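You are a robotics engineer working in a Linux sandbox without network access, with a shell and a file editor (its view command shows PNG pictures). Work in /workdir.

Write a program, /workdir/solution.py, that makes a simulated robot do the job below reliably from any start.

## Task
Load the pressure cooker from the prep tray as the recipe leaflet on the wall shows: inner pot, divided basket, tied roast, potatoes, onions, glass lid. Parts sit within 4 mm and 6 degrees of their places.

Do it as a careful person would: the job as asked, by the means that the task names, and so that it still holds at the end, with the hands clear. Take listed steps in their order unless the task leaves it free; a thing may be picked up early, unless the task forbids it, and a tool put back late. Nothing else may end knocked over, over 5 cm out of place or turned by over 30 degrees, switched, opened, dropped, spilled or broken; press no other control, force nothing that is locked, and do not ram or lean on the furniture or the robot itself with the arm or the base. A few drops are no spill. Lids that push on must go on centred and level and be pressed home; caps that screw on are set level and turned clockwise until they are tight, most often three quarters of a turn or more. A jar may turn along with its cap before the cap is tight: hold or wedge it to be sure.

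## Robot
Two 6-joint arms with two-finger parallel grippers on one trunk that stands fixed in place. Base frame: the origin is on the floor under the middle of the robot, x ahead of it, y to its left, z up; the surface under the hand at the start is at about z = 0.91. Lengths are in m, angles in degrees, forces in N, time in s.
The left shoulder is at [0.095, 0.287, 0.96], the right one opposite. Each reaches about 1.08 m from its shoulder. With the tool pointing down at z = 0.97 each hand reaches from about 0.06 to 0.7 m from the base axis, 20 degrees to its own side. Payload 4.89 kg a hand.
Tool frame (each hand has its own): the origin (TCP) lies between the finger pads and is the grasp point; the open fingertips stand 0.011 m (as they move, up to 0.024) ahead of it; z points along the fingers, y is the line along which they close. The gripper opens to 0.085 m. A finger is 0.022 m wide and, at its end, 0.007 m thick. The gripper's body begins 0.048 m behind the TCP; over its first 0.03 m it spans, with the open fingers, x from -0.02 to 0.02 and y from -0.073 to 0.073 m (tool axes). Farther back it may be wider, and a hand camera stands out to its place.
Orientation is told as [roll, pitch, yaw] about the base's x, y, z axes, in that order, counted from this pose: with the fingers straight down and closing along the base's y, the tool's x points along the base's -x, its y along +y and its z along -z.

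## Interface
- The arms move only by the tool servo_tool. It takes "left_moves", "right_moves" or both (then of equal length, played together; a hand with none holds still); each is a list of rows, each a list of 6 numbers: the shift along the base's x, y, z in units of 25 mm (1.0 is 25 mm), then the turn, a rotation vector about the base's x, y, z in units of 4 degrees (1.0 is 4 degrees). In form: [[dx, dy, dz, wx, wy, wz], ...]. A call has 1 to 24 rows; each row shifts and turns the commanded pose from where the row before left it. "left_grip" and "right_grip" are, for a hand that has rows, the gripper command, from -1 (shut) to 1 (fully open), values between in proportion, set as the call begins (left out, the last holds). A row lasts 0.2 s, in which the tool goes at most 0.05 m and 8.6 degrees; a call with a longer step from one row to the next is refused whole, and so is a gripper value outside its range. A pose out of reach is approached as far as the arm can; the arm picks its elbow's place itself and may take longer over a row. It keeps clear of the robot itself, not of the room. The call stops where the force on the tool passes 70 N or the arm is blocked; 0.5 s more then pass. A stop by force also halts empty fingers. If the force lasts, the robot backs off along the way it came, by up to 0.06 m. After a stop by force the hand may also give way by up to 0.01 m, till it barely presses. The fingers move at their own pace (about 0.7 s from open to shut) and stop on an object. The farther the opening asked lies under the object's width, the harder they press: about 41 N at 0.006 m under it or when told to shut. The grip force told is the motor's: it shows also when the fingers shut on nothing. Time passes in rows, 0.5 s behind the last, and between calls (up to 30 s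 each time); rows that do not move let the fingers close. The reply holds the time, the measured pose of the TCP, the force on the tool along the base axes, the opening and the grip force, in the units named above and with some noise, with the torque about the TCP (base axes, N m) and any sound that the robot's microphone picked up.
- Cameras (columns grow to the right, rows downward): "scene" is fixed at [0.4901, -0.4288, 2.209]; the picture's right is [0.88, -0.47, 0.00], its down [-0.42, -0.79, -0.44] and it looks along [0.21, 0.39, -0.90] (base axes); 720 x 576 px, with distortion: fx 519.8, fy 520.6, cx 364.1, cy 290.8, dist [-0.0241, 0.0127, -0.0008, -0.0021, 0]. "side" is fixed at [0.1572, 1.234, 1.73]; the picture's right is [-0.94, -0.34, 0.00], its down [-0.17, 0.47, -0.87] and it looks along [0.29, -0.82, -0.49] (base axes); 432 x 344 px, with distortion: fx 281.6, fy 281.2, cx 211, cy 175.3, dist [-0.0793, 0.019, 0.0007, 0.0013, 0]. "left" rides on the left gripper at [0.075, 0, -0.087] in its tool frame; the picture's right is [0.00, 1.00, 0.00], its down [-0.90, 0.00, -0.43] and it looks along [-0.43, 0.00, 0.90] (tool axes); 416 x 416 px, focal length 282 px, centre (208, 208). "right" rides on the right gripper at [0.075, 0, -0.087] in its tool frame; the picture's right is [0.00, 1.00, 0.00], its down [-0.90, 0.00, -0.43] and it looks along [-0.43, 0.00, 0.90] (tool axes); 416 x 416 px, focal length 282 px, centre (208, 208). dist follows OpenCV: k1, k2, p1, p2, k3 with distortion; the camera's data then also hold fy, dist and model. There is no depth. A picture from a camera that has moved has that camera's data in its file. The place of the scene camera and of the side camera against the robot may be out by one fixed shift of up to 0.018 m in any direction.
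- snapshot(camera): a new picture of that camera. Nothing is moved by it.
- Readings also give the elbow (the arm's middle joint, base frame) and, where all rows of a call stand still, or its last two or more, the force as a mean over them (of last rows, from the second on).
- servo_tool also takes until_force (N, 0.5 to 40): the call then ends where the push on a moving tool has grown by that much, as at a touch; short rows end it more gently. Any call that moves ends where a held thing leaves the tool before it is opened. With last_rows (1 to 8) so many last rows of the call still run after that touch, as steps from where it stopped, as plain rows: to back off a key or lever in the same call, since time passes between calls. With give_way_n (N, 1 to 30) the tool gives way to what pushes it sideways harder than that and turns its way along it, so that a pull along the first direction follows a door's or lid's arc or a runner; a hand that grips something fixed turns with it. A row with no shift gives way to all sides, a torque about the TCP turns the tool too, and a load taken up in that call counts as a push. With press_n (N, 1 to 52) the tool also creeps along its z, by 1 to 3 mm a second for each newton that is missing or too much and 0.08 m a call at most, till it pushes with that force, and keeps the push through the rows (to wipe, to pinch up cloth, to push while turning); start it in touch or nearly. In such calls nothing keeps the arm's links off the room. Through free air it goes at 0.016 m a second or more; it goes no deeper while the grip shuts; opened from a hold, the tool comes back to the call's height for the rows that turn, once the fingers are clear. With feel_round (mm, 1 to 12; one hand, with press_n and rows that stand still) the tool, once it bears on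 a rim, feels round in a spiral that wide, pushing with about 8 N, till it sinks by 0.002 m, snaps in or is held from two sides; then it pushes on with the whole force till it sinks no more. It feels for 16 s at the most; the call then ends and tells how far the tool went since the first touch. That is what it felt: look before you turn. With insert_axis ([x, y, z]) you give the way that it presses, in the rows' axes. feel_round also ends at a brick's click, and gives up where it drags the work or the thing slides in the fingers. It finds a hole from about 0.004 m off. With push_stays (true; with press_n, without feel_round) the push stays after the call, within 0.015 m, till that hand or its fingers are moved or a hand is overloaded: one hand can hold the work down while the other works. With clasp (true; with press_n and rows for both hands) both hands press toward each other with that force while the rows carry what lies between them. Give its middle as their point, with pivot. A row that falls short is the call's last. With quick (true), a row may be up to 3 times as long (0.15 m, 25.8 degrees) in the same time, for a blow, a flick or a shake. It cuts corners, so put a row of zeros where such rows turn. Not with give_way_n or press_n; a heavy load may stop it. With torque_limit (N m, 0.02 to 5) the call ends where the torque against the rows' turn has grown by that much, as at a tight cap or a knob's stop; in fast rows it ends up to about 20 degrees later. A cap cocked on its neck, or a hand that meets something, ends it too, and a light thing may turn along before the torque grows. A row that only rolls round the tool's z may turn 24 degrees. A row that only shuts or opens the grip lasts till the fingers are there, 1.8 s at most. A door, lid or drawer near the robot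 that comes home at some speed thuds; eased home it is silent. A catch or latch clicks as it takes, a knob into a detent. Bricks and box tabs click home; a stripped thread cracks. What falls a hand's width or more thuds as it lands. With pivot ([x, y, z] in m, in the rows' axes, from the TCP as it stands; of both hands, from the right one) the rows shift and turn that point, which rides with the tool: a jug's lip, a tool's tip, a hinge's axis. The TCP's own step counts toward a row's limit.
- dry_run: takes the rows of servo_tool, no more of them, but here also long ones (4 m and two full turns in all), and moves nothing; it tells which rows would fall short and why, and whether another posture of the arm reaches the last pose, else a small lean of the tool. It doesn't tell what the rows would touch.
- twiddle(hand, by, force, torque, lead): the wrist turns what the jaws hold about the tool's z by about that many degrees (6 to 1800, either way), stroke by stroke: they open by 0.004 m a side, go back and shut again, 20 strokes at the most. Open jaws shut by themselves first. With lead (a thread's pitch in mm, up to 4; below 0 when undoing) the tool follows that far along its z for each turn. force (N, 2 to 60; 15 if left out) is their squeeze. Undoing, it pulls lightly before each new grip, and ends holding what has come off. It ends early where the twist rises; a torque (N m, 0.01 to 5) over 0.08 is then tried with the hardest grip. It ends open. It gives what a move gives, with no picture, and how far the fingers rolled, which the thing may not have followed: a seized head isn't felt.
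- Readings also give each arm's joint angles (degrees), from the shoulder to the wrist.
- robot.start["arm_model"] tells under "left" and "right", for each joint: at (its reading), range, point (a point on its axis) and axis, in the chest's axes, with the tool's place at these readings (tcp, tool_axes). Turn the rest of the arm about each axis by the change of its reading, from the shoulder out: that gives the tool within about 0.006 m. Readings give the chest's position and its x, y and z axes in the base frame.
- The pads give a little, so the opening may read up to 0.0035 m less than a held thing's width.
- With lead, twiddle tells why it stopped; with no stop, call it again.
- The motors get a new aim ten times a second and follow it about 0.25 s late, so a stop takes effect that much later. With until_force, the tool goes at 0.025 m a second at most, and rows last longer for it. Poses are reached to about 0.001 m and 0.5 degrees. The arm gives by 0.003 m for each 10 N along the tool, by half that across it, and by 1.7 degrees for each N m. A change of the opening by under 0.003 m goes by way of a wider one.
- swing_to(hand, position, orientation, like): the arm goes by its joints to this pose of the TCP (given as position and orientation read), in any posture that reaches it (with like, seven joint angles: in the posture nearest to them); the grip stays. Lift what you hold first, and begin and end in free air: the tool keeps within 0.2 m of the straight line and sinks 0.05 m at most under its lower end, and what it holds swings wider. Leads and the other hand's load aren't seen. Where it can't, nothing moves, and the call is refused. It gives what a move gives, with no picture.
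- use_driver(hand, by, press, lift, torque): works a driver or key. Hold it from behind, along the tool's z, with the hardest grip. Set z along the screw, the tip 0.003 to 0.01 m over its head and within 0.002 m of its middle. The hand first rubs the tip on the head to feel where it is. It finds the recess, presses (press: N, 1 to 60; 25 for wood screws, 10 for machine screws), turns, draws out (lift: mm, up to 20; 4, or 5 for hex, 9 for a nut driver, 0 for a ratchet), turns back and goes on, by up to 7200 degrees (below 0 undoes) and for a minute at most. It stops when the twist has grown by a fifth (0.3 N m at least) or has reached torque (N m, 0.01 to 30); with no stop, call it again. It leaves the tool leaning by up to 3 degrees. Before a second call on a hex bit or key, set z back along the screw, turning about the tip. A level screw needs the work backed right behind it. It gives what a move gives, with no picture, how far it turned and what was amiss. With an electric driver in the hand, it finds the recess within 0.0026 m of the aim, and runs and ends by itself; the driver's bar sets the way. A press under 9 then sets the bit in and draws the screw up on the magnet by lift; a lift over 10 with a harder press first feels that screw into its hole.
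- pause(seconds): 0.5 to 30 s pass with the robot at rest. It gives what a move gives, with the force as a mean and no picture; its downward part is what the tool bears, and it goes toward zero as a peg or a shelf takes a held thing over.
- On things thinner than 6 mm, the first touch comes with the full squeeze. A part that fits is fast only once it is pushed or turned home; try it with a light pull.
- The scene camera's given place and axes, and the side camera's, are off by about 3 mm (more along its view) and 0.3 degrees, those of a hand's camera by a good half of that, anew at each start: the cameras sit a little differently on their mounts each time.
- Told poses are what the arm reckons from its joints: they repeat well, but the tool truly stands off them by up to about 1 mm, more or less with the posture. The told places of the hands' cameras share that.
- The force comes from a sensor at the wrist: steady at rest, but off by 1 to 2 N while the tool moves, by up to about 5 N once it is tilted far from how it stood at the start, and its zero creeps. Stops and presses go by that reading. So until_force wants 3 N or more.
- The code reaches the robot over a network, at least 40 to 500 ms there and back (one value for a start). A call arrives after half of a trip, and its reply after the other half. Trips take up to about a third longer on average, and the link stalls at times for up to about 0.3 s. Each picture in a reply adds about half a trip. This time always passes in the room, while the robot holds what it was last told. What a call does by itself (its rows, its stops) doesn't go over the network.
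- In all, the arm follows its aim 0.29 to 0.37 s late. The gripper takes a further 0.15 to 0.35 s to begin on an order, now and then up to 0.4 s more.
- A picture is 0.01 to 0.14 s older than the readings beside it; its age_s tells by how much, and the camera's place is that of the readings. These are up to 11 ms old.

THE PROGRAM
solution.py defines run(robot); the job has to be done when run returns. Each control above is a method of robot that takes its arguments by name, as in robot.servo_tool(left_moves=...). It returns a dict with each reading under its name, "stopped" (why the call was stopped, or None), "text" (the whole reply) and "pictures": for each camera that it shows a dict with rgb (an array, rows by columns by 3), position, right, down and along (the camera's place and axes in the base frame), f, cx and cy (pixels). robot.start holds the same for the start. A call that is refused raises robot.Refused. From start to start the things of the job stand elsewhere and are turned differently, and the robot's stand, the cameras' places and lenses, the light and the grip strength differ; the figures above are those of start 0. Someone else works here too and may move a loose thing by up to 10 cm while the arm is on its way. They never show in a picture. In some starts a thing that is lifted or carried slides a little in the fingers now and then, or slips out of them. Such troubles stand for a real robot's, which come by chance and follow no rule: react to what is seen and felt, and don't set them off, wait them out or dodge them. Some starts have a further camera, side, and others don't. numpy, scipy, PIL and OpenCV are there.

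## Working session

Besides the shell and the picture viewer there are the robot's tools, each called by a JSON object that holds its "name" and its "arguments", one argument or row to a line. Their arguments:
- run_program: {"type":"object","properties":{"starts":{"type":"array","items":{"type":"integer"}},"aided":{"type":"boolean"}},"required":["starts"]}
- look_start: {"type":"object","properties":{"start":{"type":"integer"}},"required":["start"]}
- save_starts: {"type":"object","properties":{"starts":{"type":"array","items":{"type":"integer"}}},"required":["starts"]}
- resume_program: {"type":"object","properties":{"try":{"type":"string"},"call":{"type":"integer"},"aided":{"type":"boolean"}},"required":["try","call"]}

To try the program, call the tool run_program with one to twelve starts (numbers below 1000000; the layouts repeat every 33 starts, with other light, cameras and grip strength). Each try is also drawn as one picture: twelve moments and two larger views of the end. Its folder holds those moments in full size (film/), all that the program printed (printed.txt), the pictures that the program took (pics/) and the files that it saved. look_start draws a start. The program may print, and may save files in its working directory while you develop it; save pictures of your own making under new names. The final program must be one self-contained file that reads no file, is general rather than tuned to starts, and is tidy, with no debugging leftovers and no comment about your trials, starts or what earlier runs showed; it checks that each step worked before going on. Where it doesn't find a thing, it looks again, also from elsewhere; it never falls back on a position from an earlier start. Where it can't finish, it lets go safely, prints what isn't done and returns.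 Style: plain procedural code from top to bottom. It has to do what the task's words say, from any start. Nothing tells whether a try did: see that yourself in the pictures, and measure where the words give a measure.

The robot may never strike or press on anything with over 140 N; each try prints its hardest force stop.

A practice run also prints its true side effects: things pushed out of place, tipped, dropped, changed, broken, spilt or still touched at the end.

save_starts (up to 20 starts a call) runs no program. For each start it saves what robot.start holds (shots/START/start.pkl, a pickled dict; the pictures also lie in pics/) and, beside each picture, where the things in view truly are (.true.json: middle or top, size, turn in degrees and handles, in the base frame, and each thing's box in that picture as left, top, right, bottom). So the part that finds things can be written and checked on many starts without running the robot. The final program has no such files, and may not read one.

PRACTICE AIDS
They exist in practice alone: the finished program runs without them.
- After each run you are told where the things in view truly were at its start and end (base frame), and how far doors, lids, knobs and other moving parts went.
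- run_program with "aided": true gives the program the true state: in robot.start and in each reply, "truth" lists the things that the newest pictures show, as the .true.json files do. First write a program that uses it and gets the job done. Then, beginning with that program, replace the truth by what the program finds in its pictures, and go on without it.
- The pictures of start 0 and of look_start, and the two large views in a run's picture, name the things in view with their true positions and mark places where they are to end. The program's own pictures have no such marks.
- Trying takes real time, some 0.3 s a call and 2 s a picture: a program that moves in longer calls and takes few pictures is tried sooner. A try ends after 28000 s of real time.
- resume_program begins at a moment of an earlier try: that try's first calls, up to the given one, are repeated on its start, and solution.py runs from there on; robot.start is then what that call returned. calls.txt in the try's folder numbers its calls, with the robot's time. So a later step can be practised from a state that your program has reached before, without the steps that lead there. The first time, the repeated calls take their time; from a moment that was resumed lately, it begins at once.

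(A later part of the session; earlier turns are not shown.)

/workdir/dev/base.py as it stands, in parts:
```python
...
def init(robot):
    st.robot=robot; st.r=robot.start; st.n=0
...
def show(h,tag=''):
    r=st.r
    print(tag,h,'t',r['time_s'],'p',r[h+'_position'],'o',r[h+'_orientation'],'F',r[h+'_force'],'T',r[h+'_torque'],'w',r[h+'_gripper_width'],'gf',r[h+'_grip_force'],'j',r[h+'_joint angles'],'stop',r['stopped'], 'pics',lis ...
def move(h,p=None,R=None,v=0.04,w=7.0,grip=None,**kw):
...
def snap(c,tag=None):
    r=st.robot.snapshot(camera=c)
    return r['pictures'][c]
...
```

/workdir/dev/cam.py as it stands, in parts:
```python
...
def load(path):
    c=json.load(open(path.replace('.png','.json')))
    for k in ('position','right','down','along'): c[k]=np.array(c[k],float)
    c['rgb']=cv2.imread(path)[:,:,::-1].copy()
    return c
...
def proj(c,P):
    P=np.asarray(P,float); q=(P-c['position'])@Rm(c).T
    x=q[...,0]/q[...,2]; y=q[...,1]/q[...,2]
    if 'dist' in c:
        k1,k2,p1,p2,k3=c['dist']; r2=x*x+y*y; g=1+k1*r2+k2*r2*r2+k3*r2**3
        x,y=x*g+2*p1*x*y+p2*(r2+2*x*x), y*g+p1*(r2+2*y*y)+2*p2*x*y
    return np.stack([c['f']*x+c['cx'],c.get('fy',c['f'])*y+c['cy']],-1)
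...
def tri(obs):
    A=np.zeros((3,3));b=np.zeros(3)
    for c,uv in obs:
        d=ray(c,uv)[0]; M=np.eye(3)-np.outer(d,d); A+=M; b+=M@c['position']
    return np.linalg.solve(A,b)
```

View /workdir/view/a.png

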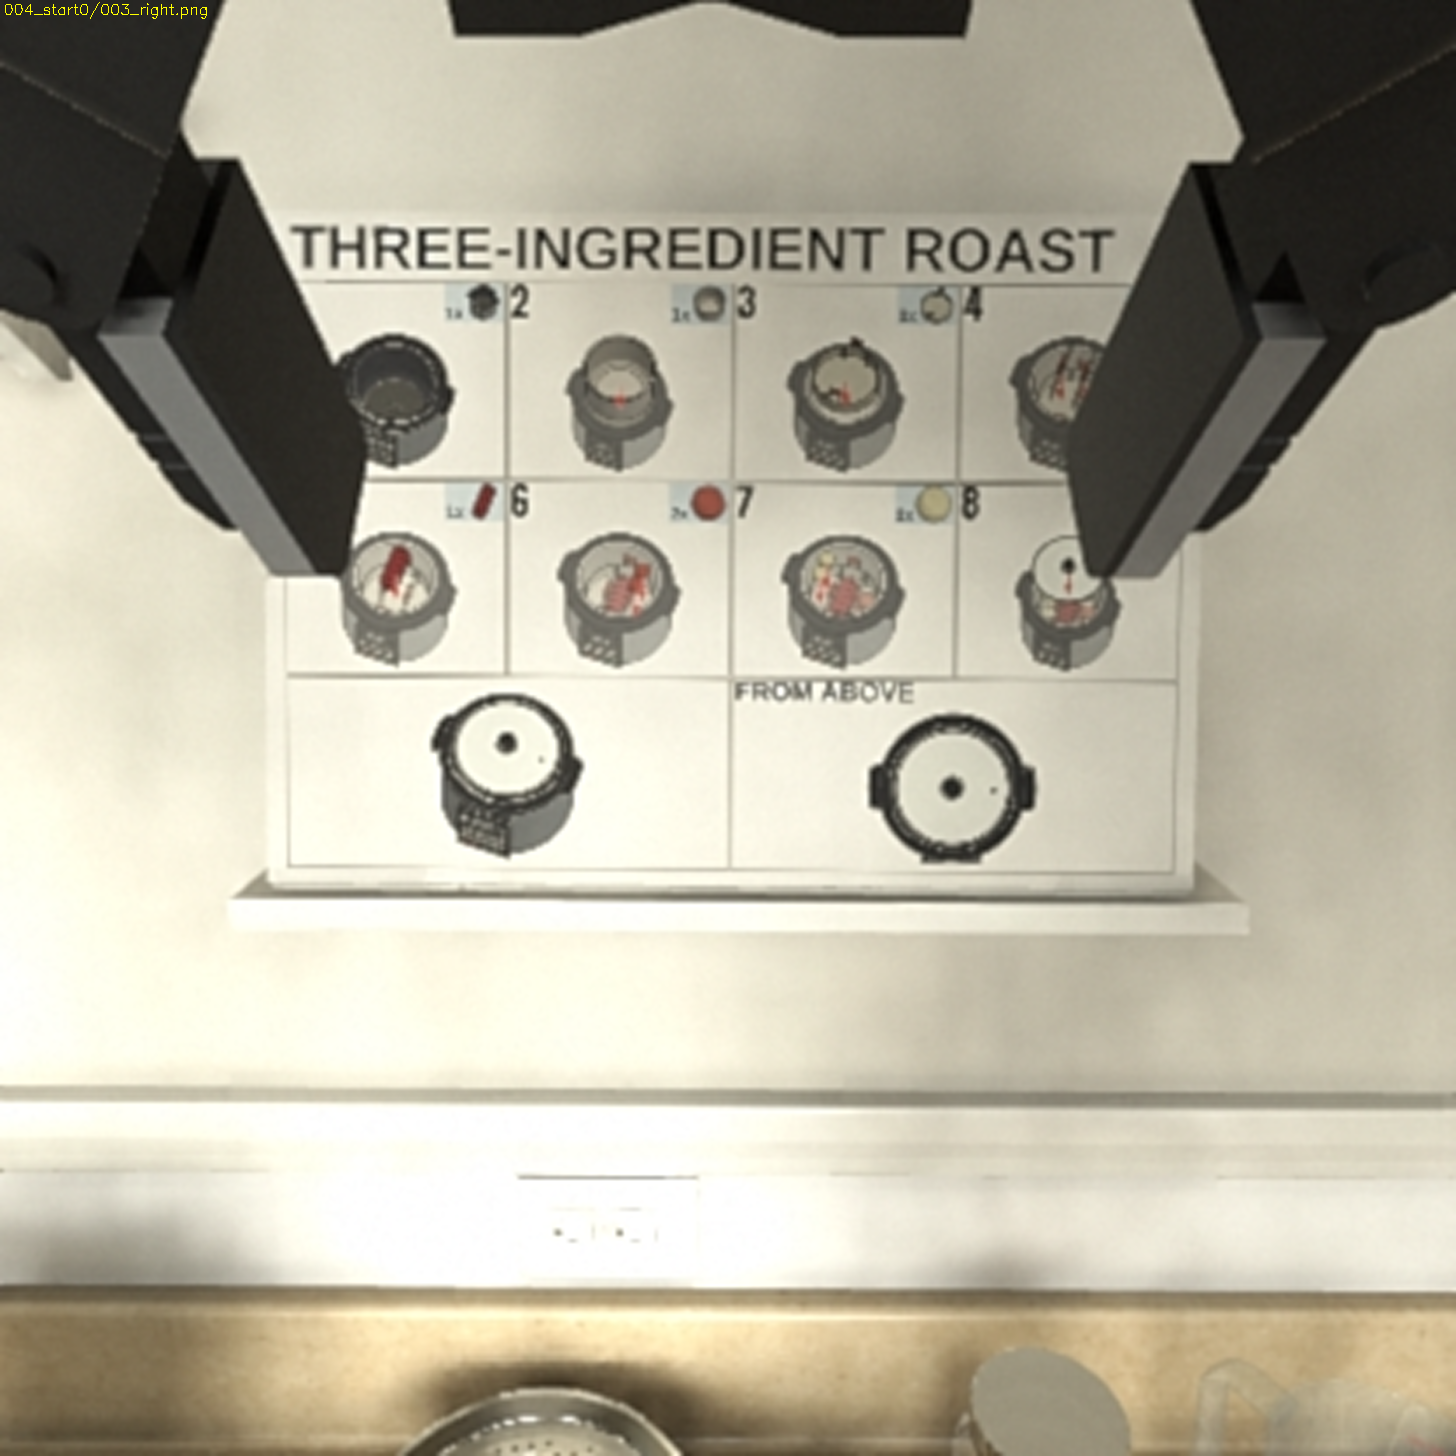

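View /workdir/view/b.png

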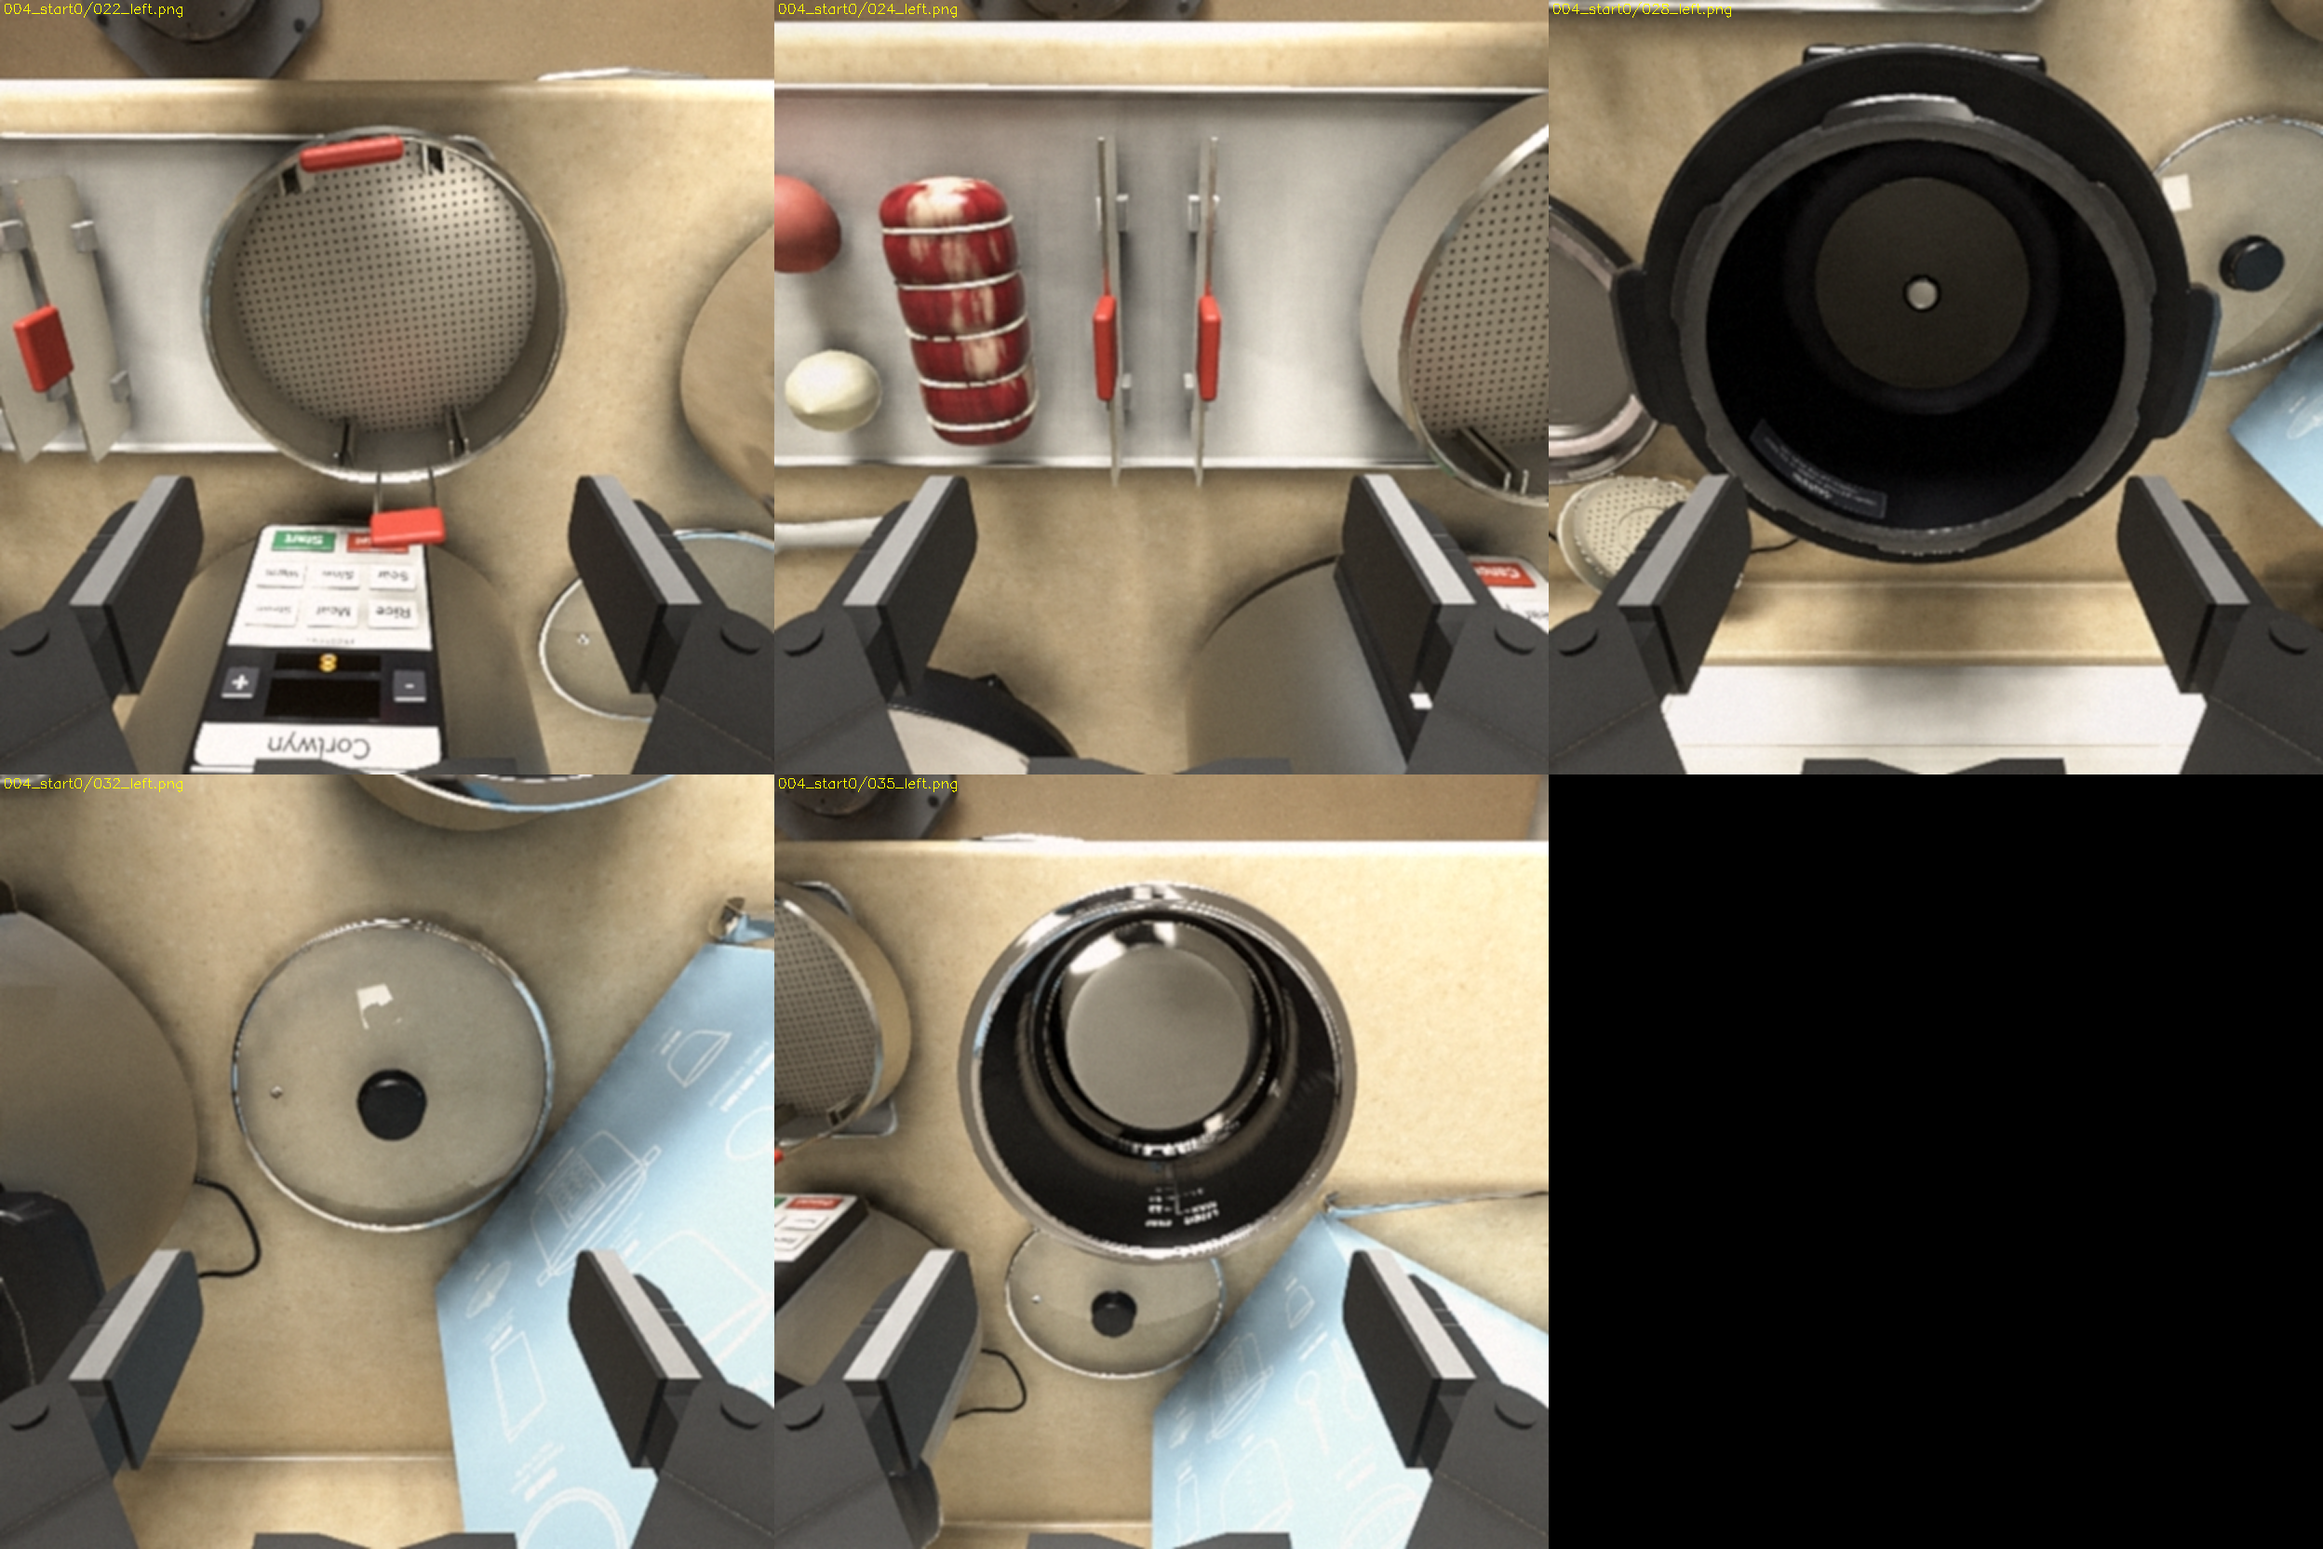

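```bash
cd /workdir; cat > dev/kin.py <<'E'
import numpy as np, pickle
from scipy.spatial.transform import Rotation as Rot
from scipy.optimize import least_squares
D=pickle.load(open('/workdir/shots/0/start.pkl','rb')); M=D['arm_model']; C=np.array([0,0,0.96])
def fk(h,q,pts=False):
    m=M[h]; R=np.eye(3); t=np.zeros(3); P=[]
    for i in range(7):
        a=np.array(m['axis'][i]); p=np.array(m['point'][i])
        P.append(R@p+t+C)
        if not a.any(): continue
        Ri=Rot.from_rotvec(a/np.linalg.norm(a)*np.radians(q[i]-m['at'][i])).as_matrix()
        t=t+R@(p-Ri@p); R=R@Ri
    p=R@np.array(m['tcp'])+t+C; T=R@np.array(m['tool_axes']).T
    if pts: return P+[p]
    return p,T
def ik(h,p,R,q0=None):
    m=M[h]; q0=np.array(m['at'] if q0 is None else q0,float); idx=[0,1,3,4,5,6]
    T=R.as_matrix()@np.diag([-1,1,-1.])
    lo=np.array(m['range'])[idx,0]; hi=np.array(m['range'])[idx,1]
    def f(x):
        q=q0.copy(); q[idx]=x; a,B=fk(h,q)
        return np.r_[a-p,0.2*Rot.from_matrix(B@T.T).as_rotvec()]
    s=least_squares(f,np.clip(q0[idx],lo+.01,hi-.01),bounds=(lo,hi)); q=q0.copy(); q[idx]=s.x
    return q,np.linalg.norm(s.fun)
def rpy(r,p,y): return Rot.from_euler('xyz',[r,p,y],degrees=True)
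E
python3 - <<'E'
import sys; sys.path.insert(0,'dev')
from kin import *
np.set_printoptions(precision=3,suppress=True)
print(fk('right',[22.4, -5.9, 0.0, 73.4, 115.0, 107.1, 15.1]))
for h,y in (('right',-0.2),('right',-0.1),('left',0.05),('left',-0.05)):
  for z in (1.45,1.55):
    for pit in (-80,-90,-100):
        for x in (0.97,0.94,0.9,0.86):
            q,e=ik(h,[x,y,z],rpy(0,pit,0))
            if e<1e-3: print(h,y,z,pit,x,q); break
print('down reach')
for z in (0.95,1.1,1.15,1.2,1.25,1.3,1.35,1.4):
    for x in np.arange(1.0,0.5,-0.01):
        q,e=ik('left',[x,0.42,z],rpy(0,0,0))
        if e<5e-4: print(z,x,q); break
E
```

```text
(array([ 0.551, -0.15 ,  1.45 ]), array([[-0.646,  0.005,  0.763],
       [ 0.003,  1.   , -0.003],
       [-0.763,  0.   , -0.646]]))
right -0.2 1.45 -80 0.97 [  7.203  47.306   0.     20.918 148.153  97.097   1.249]
right -0.2 1.45 -90 0.97 [  7.242  47.15    0.     27.919 165.076  97.246  -0.009]
right -0.2 1.45 -100 0.97 [  7.204  50.375   0.     28.072 178.533  97.098  -1.267]
right -0.2 1.55 -80 0.9 [  8.008  41.353   0.     15.457 136.72   97.889   1.391]
right -0.2 1.55 -90 0.9 [  8.055  38.314   0.     28.144 156.466  98.059  -0.009]
right -0.2 1.55 -100 0.94 [  7.515  55.663   0.      2.    157.756  97.379  -1.322]
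right -0.1 1.45 -80 0.94 [ 15.731  51.533   0.     12.874 144.033 105.49    2.792]
right -0.1 1.45 -90 0.94 [ 15.813  50.421   0.     21.868 162.296 105.817  -0.009]
right -0.1 1.45 -100 0.94 [ 15.732  53.806   0.     21.615 175.809 105.491  -2.81 ]
right -0.1 1.55 -80 0.86 [ 17.705  44.004   0.     10.424 133.948 107.431   3.165]
right -0.1 1.55 -90 0.86 [ 17.807  40.011   0.     25.174 155.192 107.811  -0.009]
right -0.1 1.55 -100 0.86 [ 17.705  41.391   0.     29.113 170.997 107.432  -3.183]
left 0.05 1.45 -80 0.9 [ 20.658  46.849   0.     21.726 147.909 110.326   3.748]
left 0.05 1.45 -90 0.9 [ 20.765  47.143   0.     27.924 165.072 110.762   0.002]
left 0.05 1.45 -100 0.9 [ 20.658  50.562   0.     27.691 178.93  110.327  -3.743]
left 0.05 1.55 -100 0.86 [ 21.888  51.305   0.     10.678 162.748 111.535  -3.988]
left -0.05 1.45 -90 0.86 [ 29.528  59.342   0.      4.405 153.752 119.525   0.003]
down reach
0.95 0.95 [-8.656 68.503  0.    10.256 78.765 89.999 -8.657]
1.1 0.8899999999999999 [-9.287 57.613  0.     9.172 66.791 89.999 -9.289]
1.15 0.8599999999999999 [-9.639 52.507  0.    11.227 63.74  89.999 -9.64 ]
1.2 0.8299999999999998 [-10.018  51.021   0.      5.747  56.773  89.999 -10.02 ]
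1.25 0.7899999999999998 [-10.573  45.657   0.      7.49   53.152  89.999 -10.575]
1.3 0.7399999999999998 [-11.361  38.4     0.     12.149  50.554  89.999 -11.362]
1.35 0.6899999999999997 [-12.276  36.162   0.      6.333  42.5    89.999 -12.278]
1.4 0.6199999999999997 [-13.84   28.149   0.     10.201  38.356  89.999 -13.841]
```

```bash
cd /workdir; python3 - <<'E'
import sys; sys.path.insert(0,'dev')
from kin import *
from cam import *
np.set_printoptions(precision=3,suppress=True)
a=load('runs/004_start0/pics/003_right.png'); s=load('shots/0/pics/000_scene.png')
f=lambda u,v:(415-(u-1.25)/3.5,415-(v-1.25)/3.5)
pan={'2':((620,400),(554,132)),'3':((845,400),(594,175)),'6':((620,595),(532,170)),'7':((845,597),(567,211)),'top':((952,788),(560,261)),'fin':((507,743),(501,177))}
for k,(u,v) in pan.items(): print(k,tri([(a,f(*u)),(s,v)]))
for h,name,P in (('left','5',(1.05,0.06,1.465)),('right','6',(1.05,-0.04,1.465)),('right','7',(1.045,-0.14,1.465)),('right','8',(1.04,-0.24,1.465)),('right','4',(1.055,-0.24,1.55)),('right','3',(1.06,-0.14,1.55)),('right','2',(1.06,-0.04,1.55)),('right','top',(1.03,-0.19,1.38))):
    best=None
    for pit in (-60,-70,-80):
      for yaw in ((0,15,30) if h=='right' else (0,-15,-30)):
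        R=rpy(0,pit,yaw); al=R.apply([0.3,0,-0.954])
        for d in np.arange(0.17,0.4,0.02):
            c=np.array(P)-al*d; p=c-R.apply([-0.075,0,0.087])
            q,e=ik(h,p,R)
            if e<1e-3 and q[3]>12:
                sc=d/np.cos(np.radians(yaw))
                if best is None or sc<best[0]: best=(sc,d,p,pit,yaw,q)
                break
    print(h,name,best)
E
```

```text
2 [ 1.056 -0.042  1.557]
3 [ 1.058 -0.141  1.557]
6 [ 1.038 -0.044  1.475]
7 [ 1.039 -0.142  1.474]
top [ 1.02  -0.19   1.394]
fin [1.021 0.004 1.413]
left 5 (np.float64(0.23811352149431908), np.float64(0.22999999999999998), array([0.925, 0.093, 1.494]), -80, -15, array([ 11.414,  48.179,   0.   ,  12.129, 140.294,  86.465,  -0.623]))
right 6 (np.float64(0.25881904510252074), np.float64(0.24999999999999997), array([ 0.906, -0.079,  1.491]), -80, 15, array([ 12.999,  42.846,   0.   ,  22.537, 145.384,  88.034,  -0.356]))
right 7 (np.float64(0.21740799788611742), np.float64(0.21), array([ 0.939, -0.168,  1.496]), -80, 15, array([  4.882,  43.585,   0.   ,  20.344, 143.781,  80.041,  -1.783]))
right 8 (np.float64(0.19), np.float64(0.19), array([ 0.95 , -0.24 ,  1.499]), -80, 0, array([  4.004,  44.171,   0.   ,  18.847, 143.001,  93.947,   0.688]))
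right 4 (np.float64(0.26999999999999996), np.float64(0.26999999999999996), array([ 0.886, -0.24 ,  1.574]), -80, 0, array([  4.433,  37.23 ,   0.   ,  18.822, 136.029,  94.37 ,   0.763]))
right 3 (np.float64(0.300230092318924), np.float64(0.2899999999999999), array([ 0.878, -0.189,  1.571]), -80, 15, array([  3.425,  35.525,   0.   ,  22.279, 137.607,  78.607,  -2.045]))
right 2 (np.float64(0.32093561592712566), np.float64(0.30999999999999994), array([ 0.858, -0.094,  1.569]), -80, 15, array([ 12.595,  40.733,   0.   ,  13.331, 134.062,  87.635,  -0.426]))
right top (np.float64(0.17), np.float64(0.17), array([ 0.968, -0.19 ,  1.428]), -70, 0, array([  7.924,  49.513,   0.   ,  12.94 , 132.283,  97.447,   2.718]))
```

```bash
cd /workdir; cat > dev/e1.py <<'E'
def run(robot):
    init(robot)
    move('right',[0.6,-0.2,1.45],rpy(0,-80,0))
    for p,pit,yaw in (([0.906,-0.079,1.491],-80,15),([0.939,-0.168,1.496],-80,15),([0.95,-0.24,1.499],-80,0),([0.886,-0.24,1.574],-80,0),([0.878,-0.189,1.571],-80,15),([0.95,-0.19,1.428],-70,0)):
        for k in range(3):
            move('right',np.array(p)+[0,0.0003+k*0.003,-k*0.002],rpy(0,pit,yaw)); snap('right')
        show('right')
    move('right',[0.6,-0.3,1.45],rpy(0,-80,0))
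    move('left',[0.6,0.2,1.45],rpy(0,-80,0))
    for k in range(3):
        move('left',np.array([0.925,0.093,1.494])+[0,k*0.003,-k*0.002],rpy(0,-80,-15)); snap('left')
    move('left',[0.6,0.2,1.45],rpy(0,-80,0))
E
cat dev/base.py dev/e1.py > solution.py
```

```text
(no output)
```

{"name": "run_program", "arguments": {
  "starts": [0]
}}

```text
start 0: the program ran to its end; ended at 66 s after 46 calls; force stops 0; side effects: none; picture: runs/005_start0/film.png
truly, at the start (base frame, m): inner pot middle [0.426, 0.654, 0.992], turned -82.0 degrees; roasting basket middle [0.394, 0.347, 0.979], turned 97.0 degrees; basket divider middle [0.404, 0.161, 0.955], turned -90.0 degrees; basket divider middle [0.404, 0.116, 0.955], turned -90.0 degrees; tied roast middle [0.403, 0.043, 0.942], turned 2.0 degrees; red potato middle [0.358, -0.041, 0.935], turned -90.0 degrees; white onion middle [0.448, -0.042, 0.936], turned -90.0 degrees; red potato middle [0.358, -0.109, 0.935], turned -40.0 degrees; white onion middle [0.434, -0.257, 0.932], turned -104.0 degrees; glass lid middle [0.704, 0.606, 0.935], turned -90.0 degrees; minus key middle [0.56, 0.359, 1.068], slid to -0.0 (shut 0.0, open 0.002); plus key middle [0.557, 0.272, 1.068], slid to -0.0 (shut 0.0, open 0.002); rice key middle [0.56, 0.351, 1.022], slid to -0.0 (shut 0.0, open 0.002); meat key middle [0.558, 0.316, 1.022], slid to -0.0 (shut 0.0, open 0.002); steam key middle [0.557, 0.28, 1.022], slid to -0.0 (shut 0.0, open 0.002); sear key middle [0.56, 0.351, 0.993], slid to -0.0 (shut 0.0, open 0.002)
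truly, at the end (base frame, m): inner pot middle [0.426, 0.654, 0.992], turned -82.0 degrees; roasting basket middle [0.394, 0.347, 0.979], turned 97.0 degrees; basket divider middle [0.404, 0.161, 0.955], turned -90.0 degrees; basket divider middle [0.404, 0.116, 0.955], turned -90.0 degrees; tied roast middle [0.403, 0.043, 0.942], turned 2.0 degrees; red potato middle [0.358, -0.041, 0.935], turned -90.0 degrees; white onion middle [0.448, -0.042, 0.936], turned -90.0 degrees; red potato middle [0.358, -0.109, 0.935], turned -40.0 degrees; white onion middle [0.434, -0.257, 0.932], turned -104.0 degrees; glass lid middle [0.704, 0.606, 0.935], turned -90.0 degrees
truly, parts that move: minus key slides from 0 (shut) to 2 (open) mm: -0 at the start, -0 to -0 on the way, -0 at the end; plus key slides from 0 (shut) to 2 (open) mm: -0 at the start, -0 to -0 on the way, -0 at the end; rice key slides from 0 (shut) to 2 (open) mm: -0 at the start, -0 to -0 on the way, -0 at the end; meat key slides from 0 (shut) to 2 (open) mm: -0 at the start, -0 to -0 on the way, -0 at the end; steam key slides from 0 (shut) to 2 (open) mm: -0 at the start, -0 to -0 on the way, -0 at the end; sear key slides from 0 (shut) to 2 (open) mm: -0 at the start, -0 to -0 on the way, -0 at the end
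 right t 10.6 p [0.9049, -0.0725, 1.4872] o [-0.3, -79.9, 15.5] F [-0.7, -0.3, 0.5] T [0.1, -0.02, 0.14] w 0.0851 gf 0.2 j [13.4, 42.8, 0.0, 23.2, 145.9, 88.3, -0.4] stop None pics []
 right t 17.1 p [0.9385, -0.162, 1.4923] o [1.9, -80.1, 13.2] F [-1.0, -1.0, 0.1] T [0.12, -0.09, 0.23] w 0.0851 gf 0.1 j [5.4, 43.3, 0.0, 21.6, 144.9, 80.4, -1.4] stop None pics []
 right t 23.6 p [0.9499, -0.2338, 1.496] o [1.1, -80.3, -0.9] F [-0.5, 0.1, -0.3] T [0.09, -0.16, 0.12] w 0.0851 gf 0.1 j [4.5, 43.9, 0.0, 20.1, 144.2, 94.1, 0.9] stop None pics []
 right t 32.1 p [0.8852, -0.2341, 1.5704] o [0.0, -79.9, 0.2] F [0.1, -0.4, 0.5] T [0.12, -0.01, 0.18] w 0.0851 gf 0.0 j [4.9, 36.8, 0.0, 20.1, 136.8, 94.6, 0.8] stop None pics []
 right t 39.0 p [0.8772, -0.1831, 1.5675] o [0.6, -80.1, 14.4] F [-0.8, -1.5, 0.1] T [0.14, -0.09, 0.3] w 0.0851 gf 0.2 j [4.0, 35.2, 0.0, 23.6, 138.7, 79.1, -1.8] stop None pics []
 right t 46.3 p [0.95, -0.1847, 1.4244] o [0.9, -70.0, -1.2] F [-1.1, -0.7, 0.3] T [0.12, -0.11, 0.2] w 0.0851 gf 0.0 j [8.7, 43.3, 0.0, 25.2, 138.3, 98.3, 3.4] stop None pics []
```

```bash
cd /workdir; ls runs/005_start0/pics/*.png | xargs -n1 basename | tr '\n' ' '; cat > dev/leaf.py <<'E'
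import sys,glob; sys.path.insert(0,'dev')
from cam import *
fs=sorted(f for f in glob.glob('runs/005_start0/pics/*.png') if '000_' not in f)
cs=[load(f) for f in fs]
def rect(c,P,half=0.045,n=900):
    u=np.linspace(-half,half,n); U,V=np.meshgrid(u,u)
    up=np.array([0.225,0,0.974]); rt=np.array([0,-1,0.])
    X=np.array(P)+U[...,None]*rt-V[...,None]*up
    uv=proj(c,X).astype(np.float32)
    return cv2.remap(c['rgb'][:,:,::-1],uv[...,0],uv[...,1],cv2.INTER_CUBIC)
def stack(idx,P):
    ims=[rect(cs[i],P).astype(np.float32) for i in idx]; out=ims[0].copy()
    g=lambda a:cv2.GaussianBlur(a.mean(2),(0,0),3)
    for im in ims[1:]:
        W=np.eye(2,3,dtype=np.float32)
        try: _,W=cv2.findTransformECC(g(ims[0]),g(im),W,cv2.MOTION_AFFINE)
        except Exception as e: print(e)
        out+=cv2.warpAffine(im,W,(900,900),flags=cv2.INTER_CUBIC|cv2.WARP_INVERSE_MAP,borderMode=cv2.BORDER_REPLICATE)
    out/=len(ims); out=out+1.5*(out-cv2.GaussianBlur(out,(0,0),8))
    return np.clip(out,0,255).astype(np.uint8)
a=[stack([18,19,20],(1.038,0.055,1.475)),stack([0,1,2],(1.038,-0.044,1.475)),stack([3,4,5],(1.038,-0.142,1.475)),stack([6,7,8],(1.038,-0.24,1.475))]
cv2.imwrite('view/a.png',np.vstack([np.hstack(a[:2]),np.hstack(a[2:])]))
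a=[stack([12,13,14],(1.057,-0.042,1.557)),stack([12,13,14],(1.057,-0.141,1.557)),stack([9,10,11],(1.057,-0.24,1.557)),stack([15,16,17],(1.02,-0.19,1.394))]
cv2.imwrite('view/b.png',np.vstack([np.hstack(a[:2]),np.hstack(a[2:])]))
E
python3 dev/leaf.py
```

```text
000_left.png 000_right.png 000_scene.png 000_side.png 004_right.png 006_right.png 008_right.png 011_right.png 013_right.png 015_right.png 018_right.png 020_right.png 022_right.png 025_right.png 027_right.png 030_right.png 032_right.png 034_right.png 037_right.png 039_right.png 042_right.png 044_right.png 050_left.png 052_left.png 054_left.png 
```

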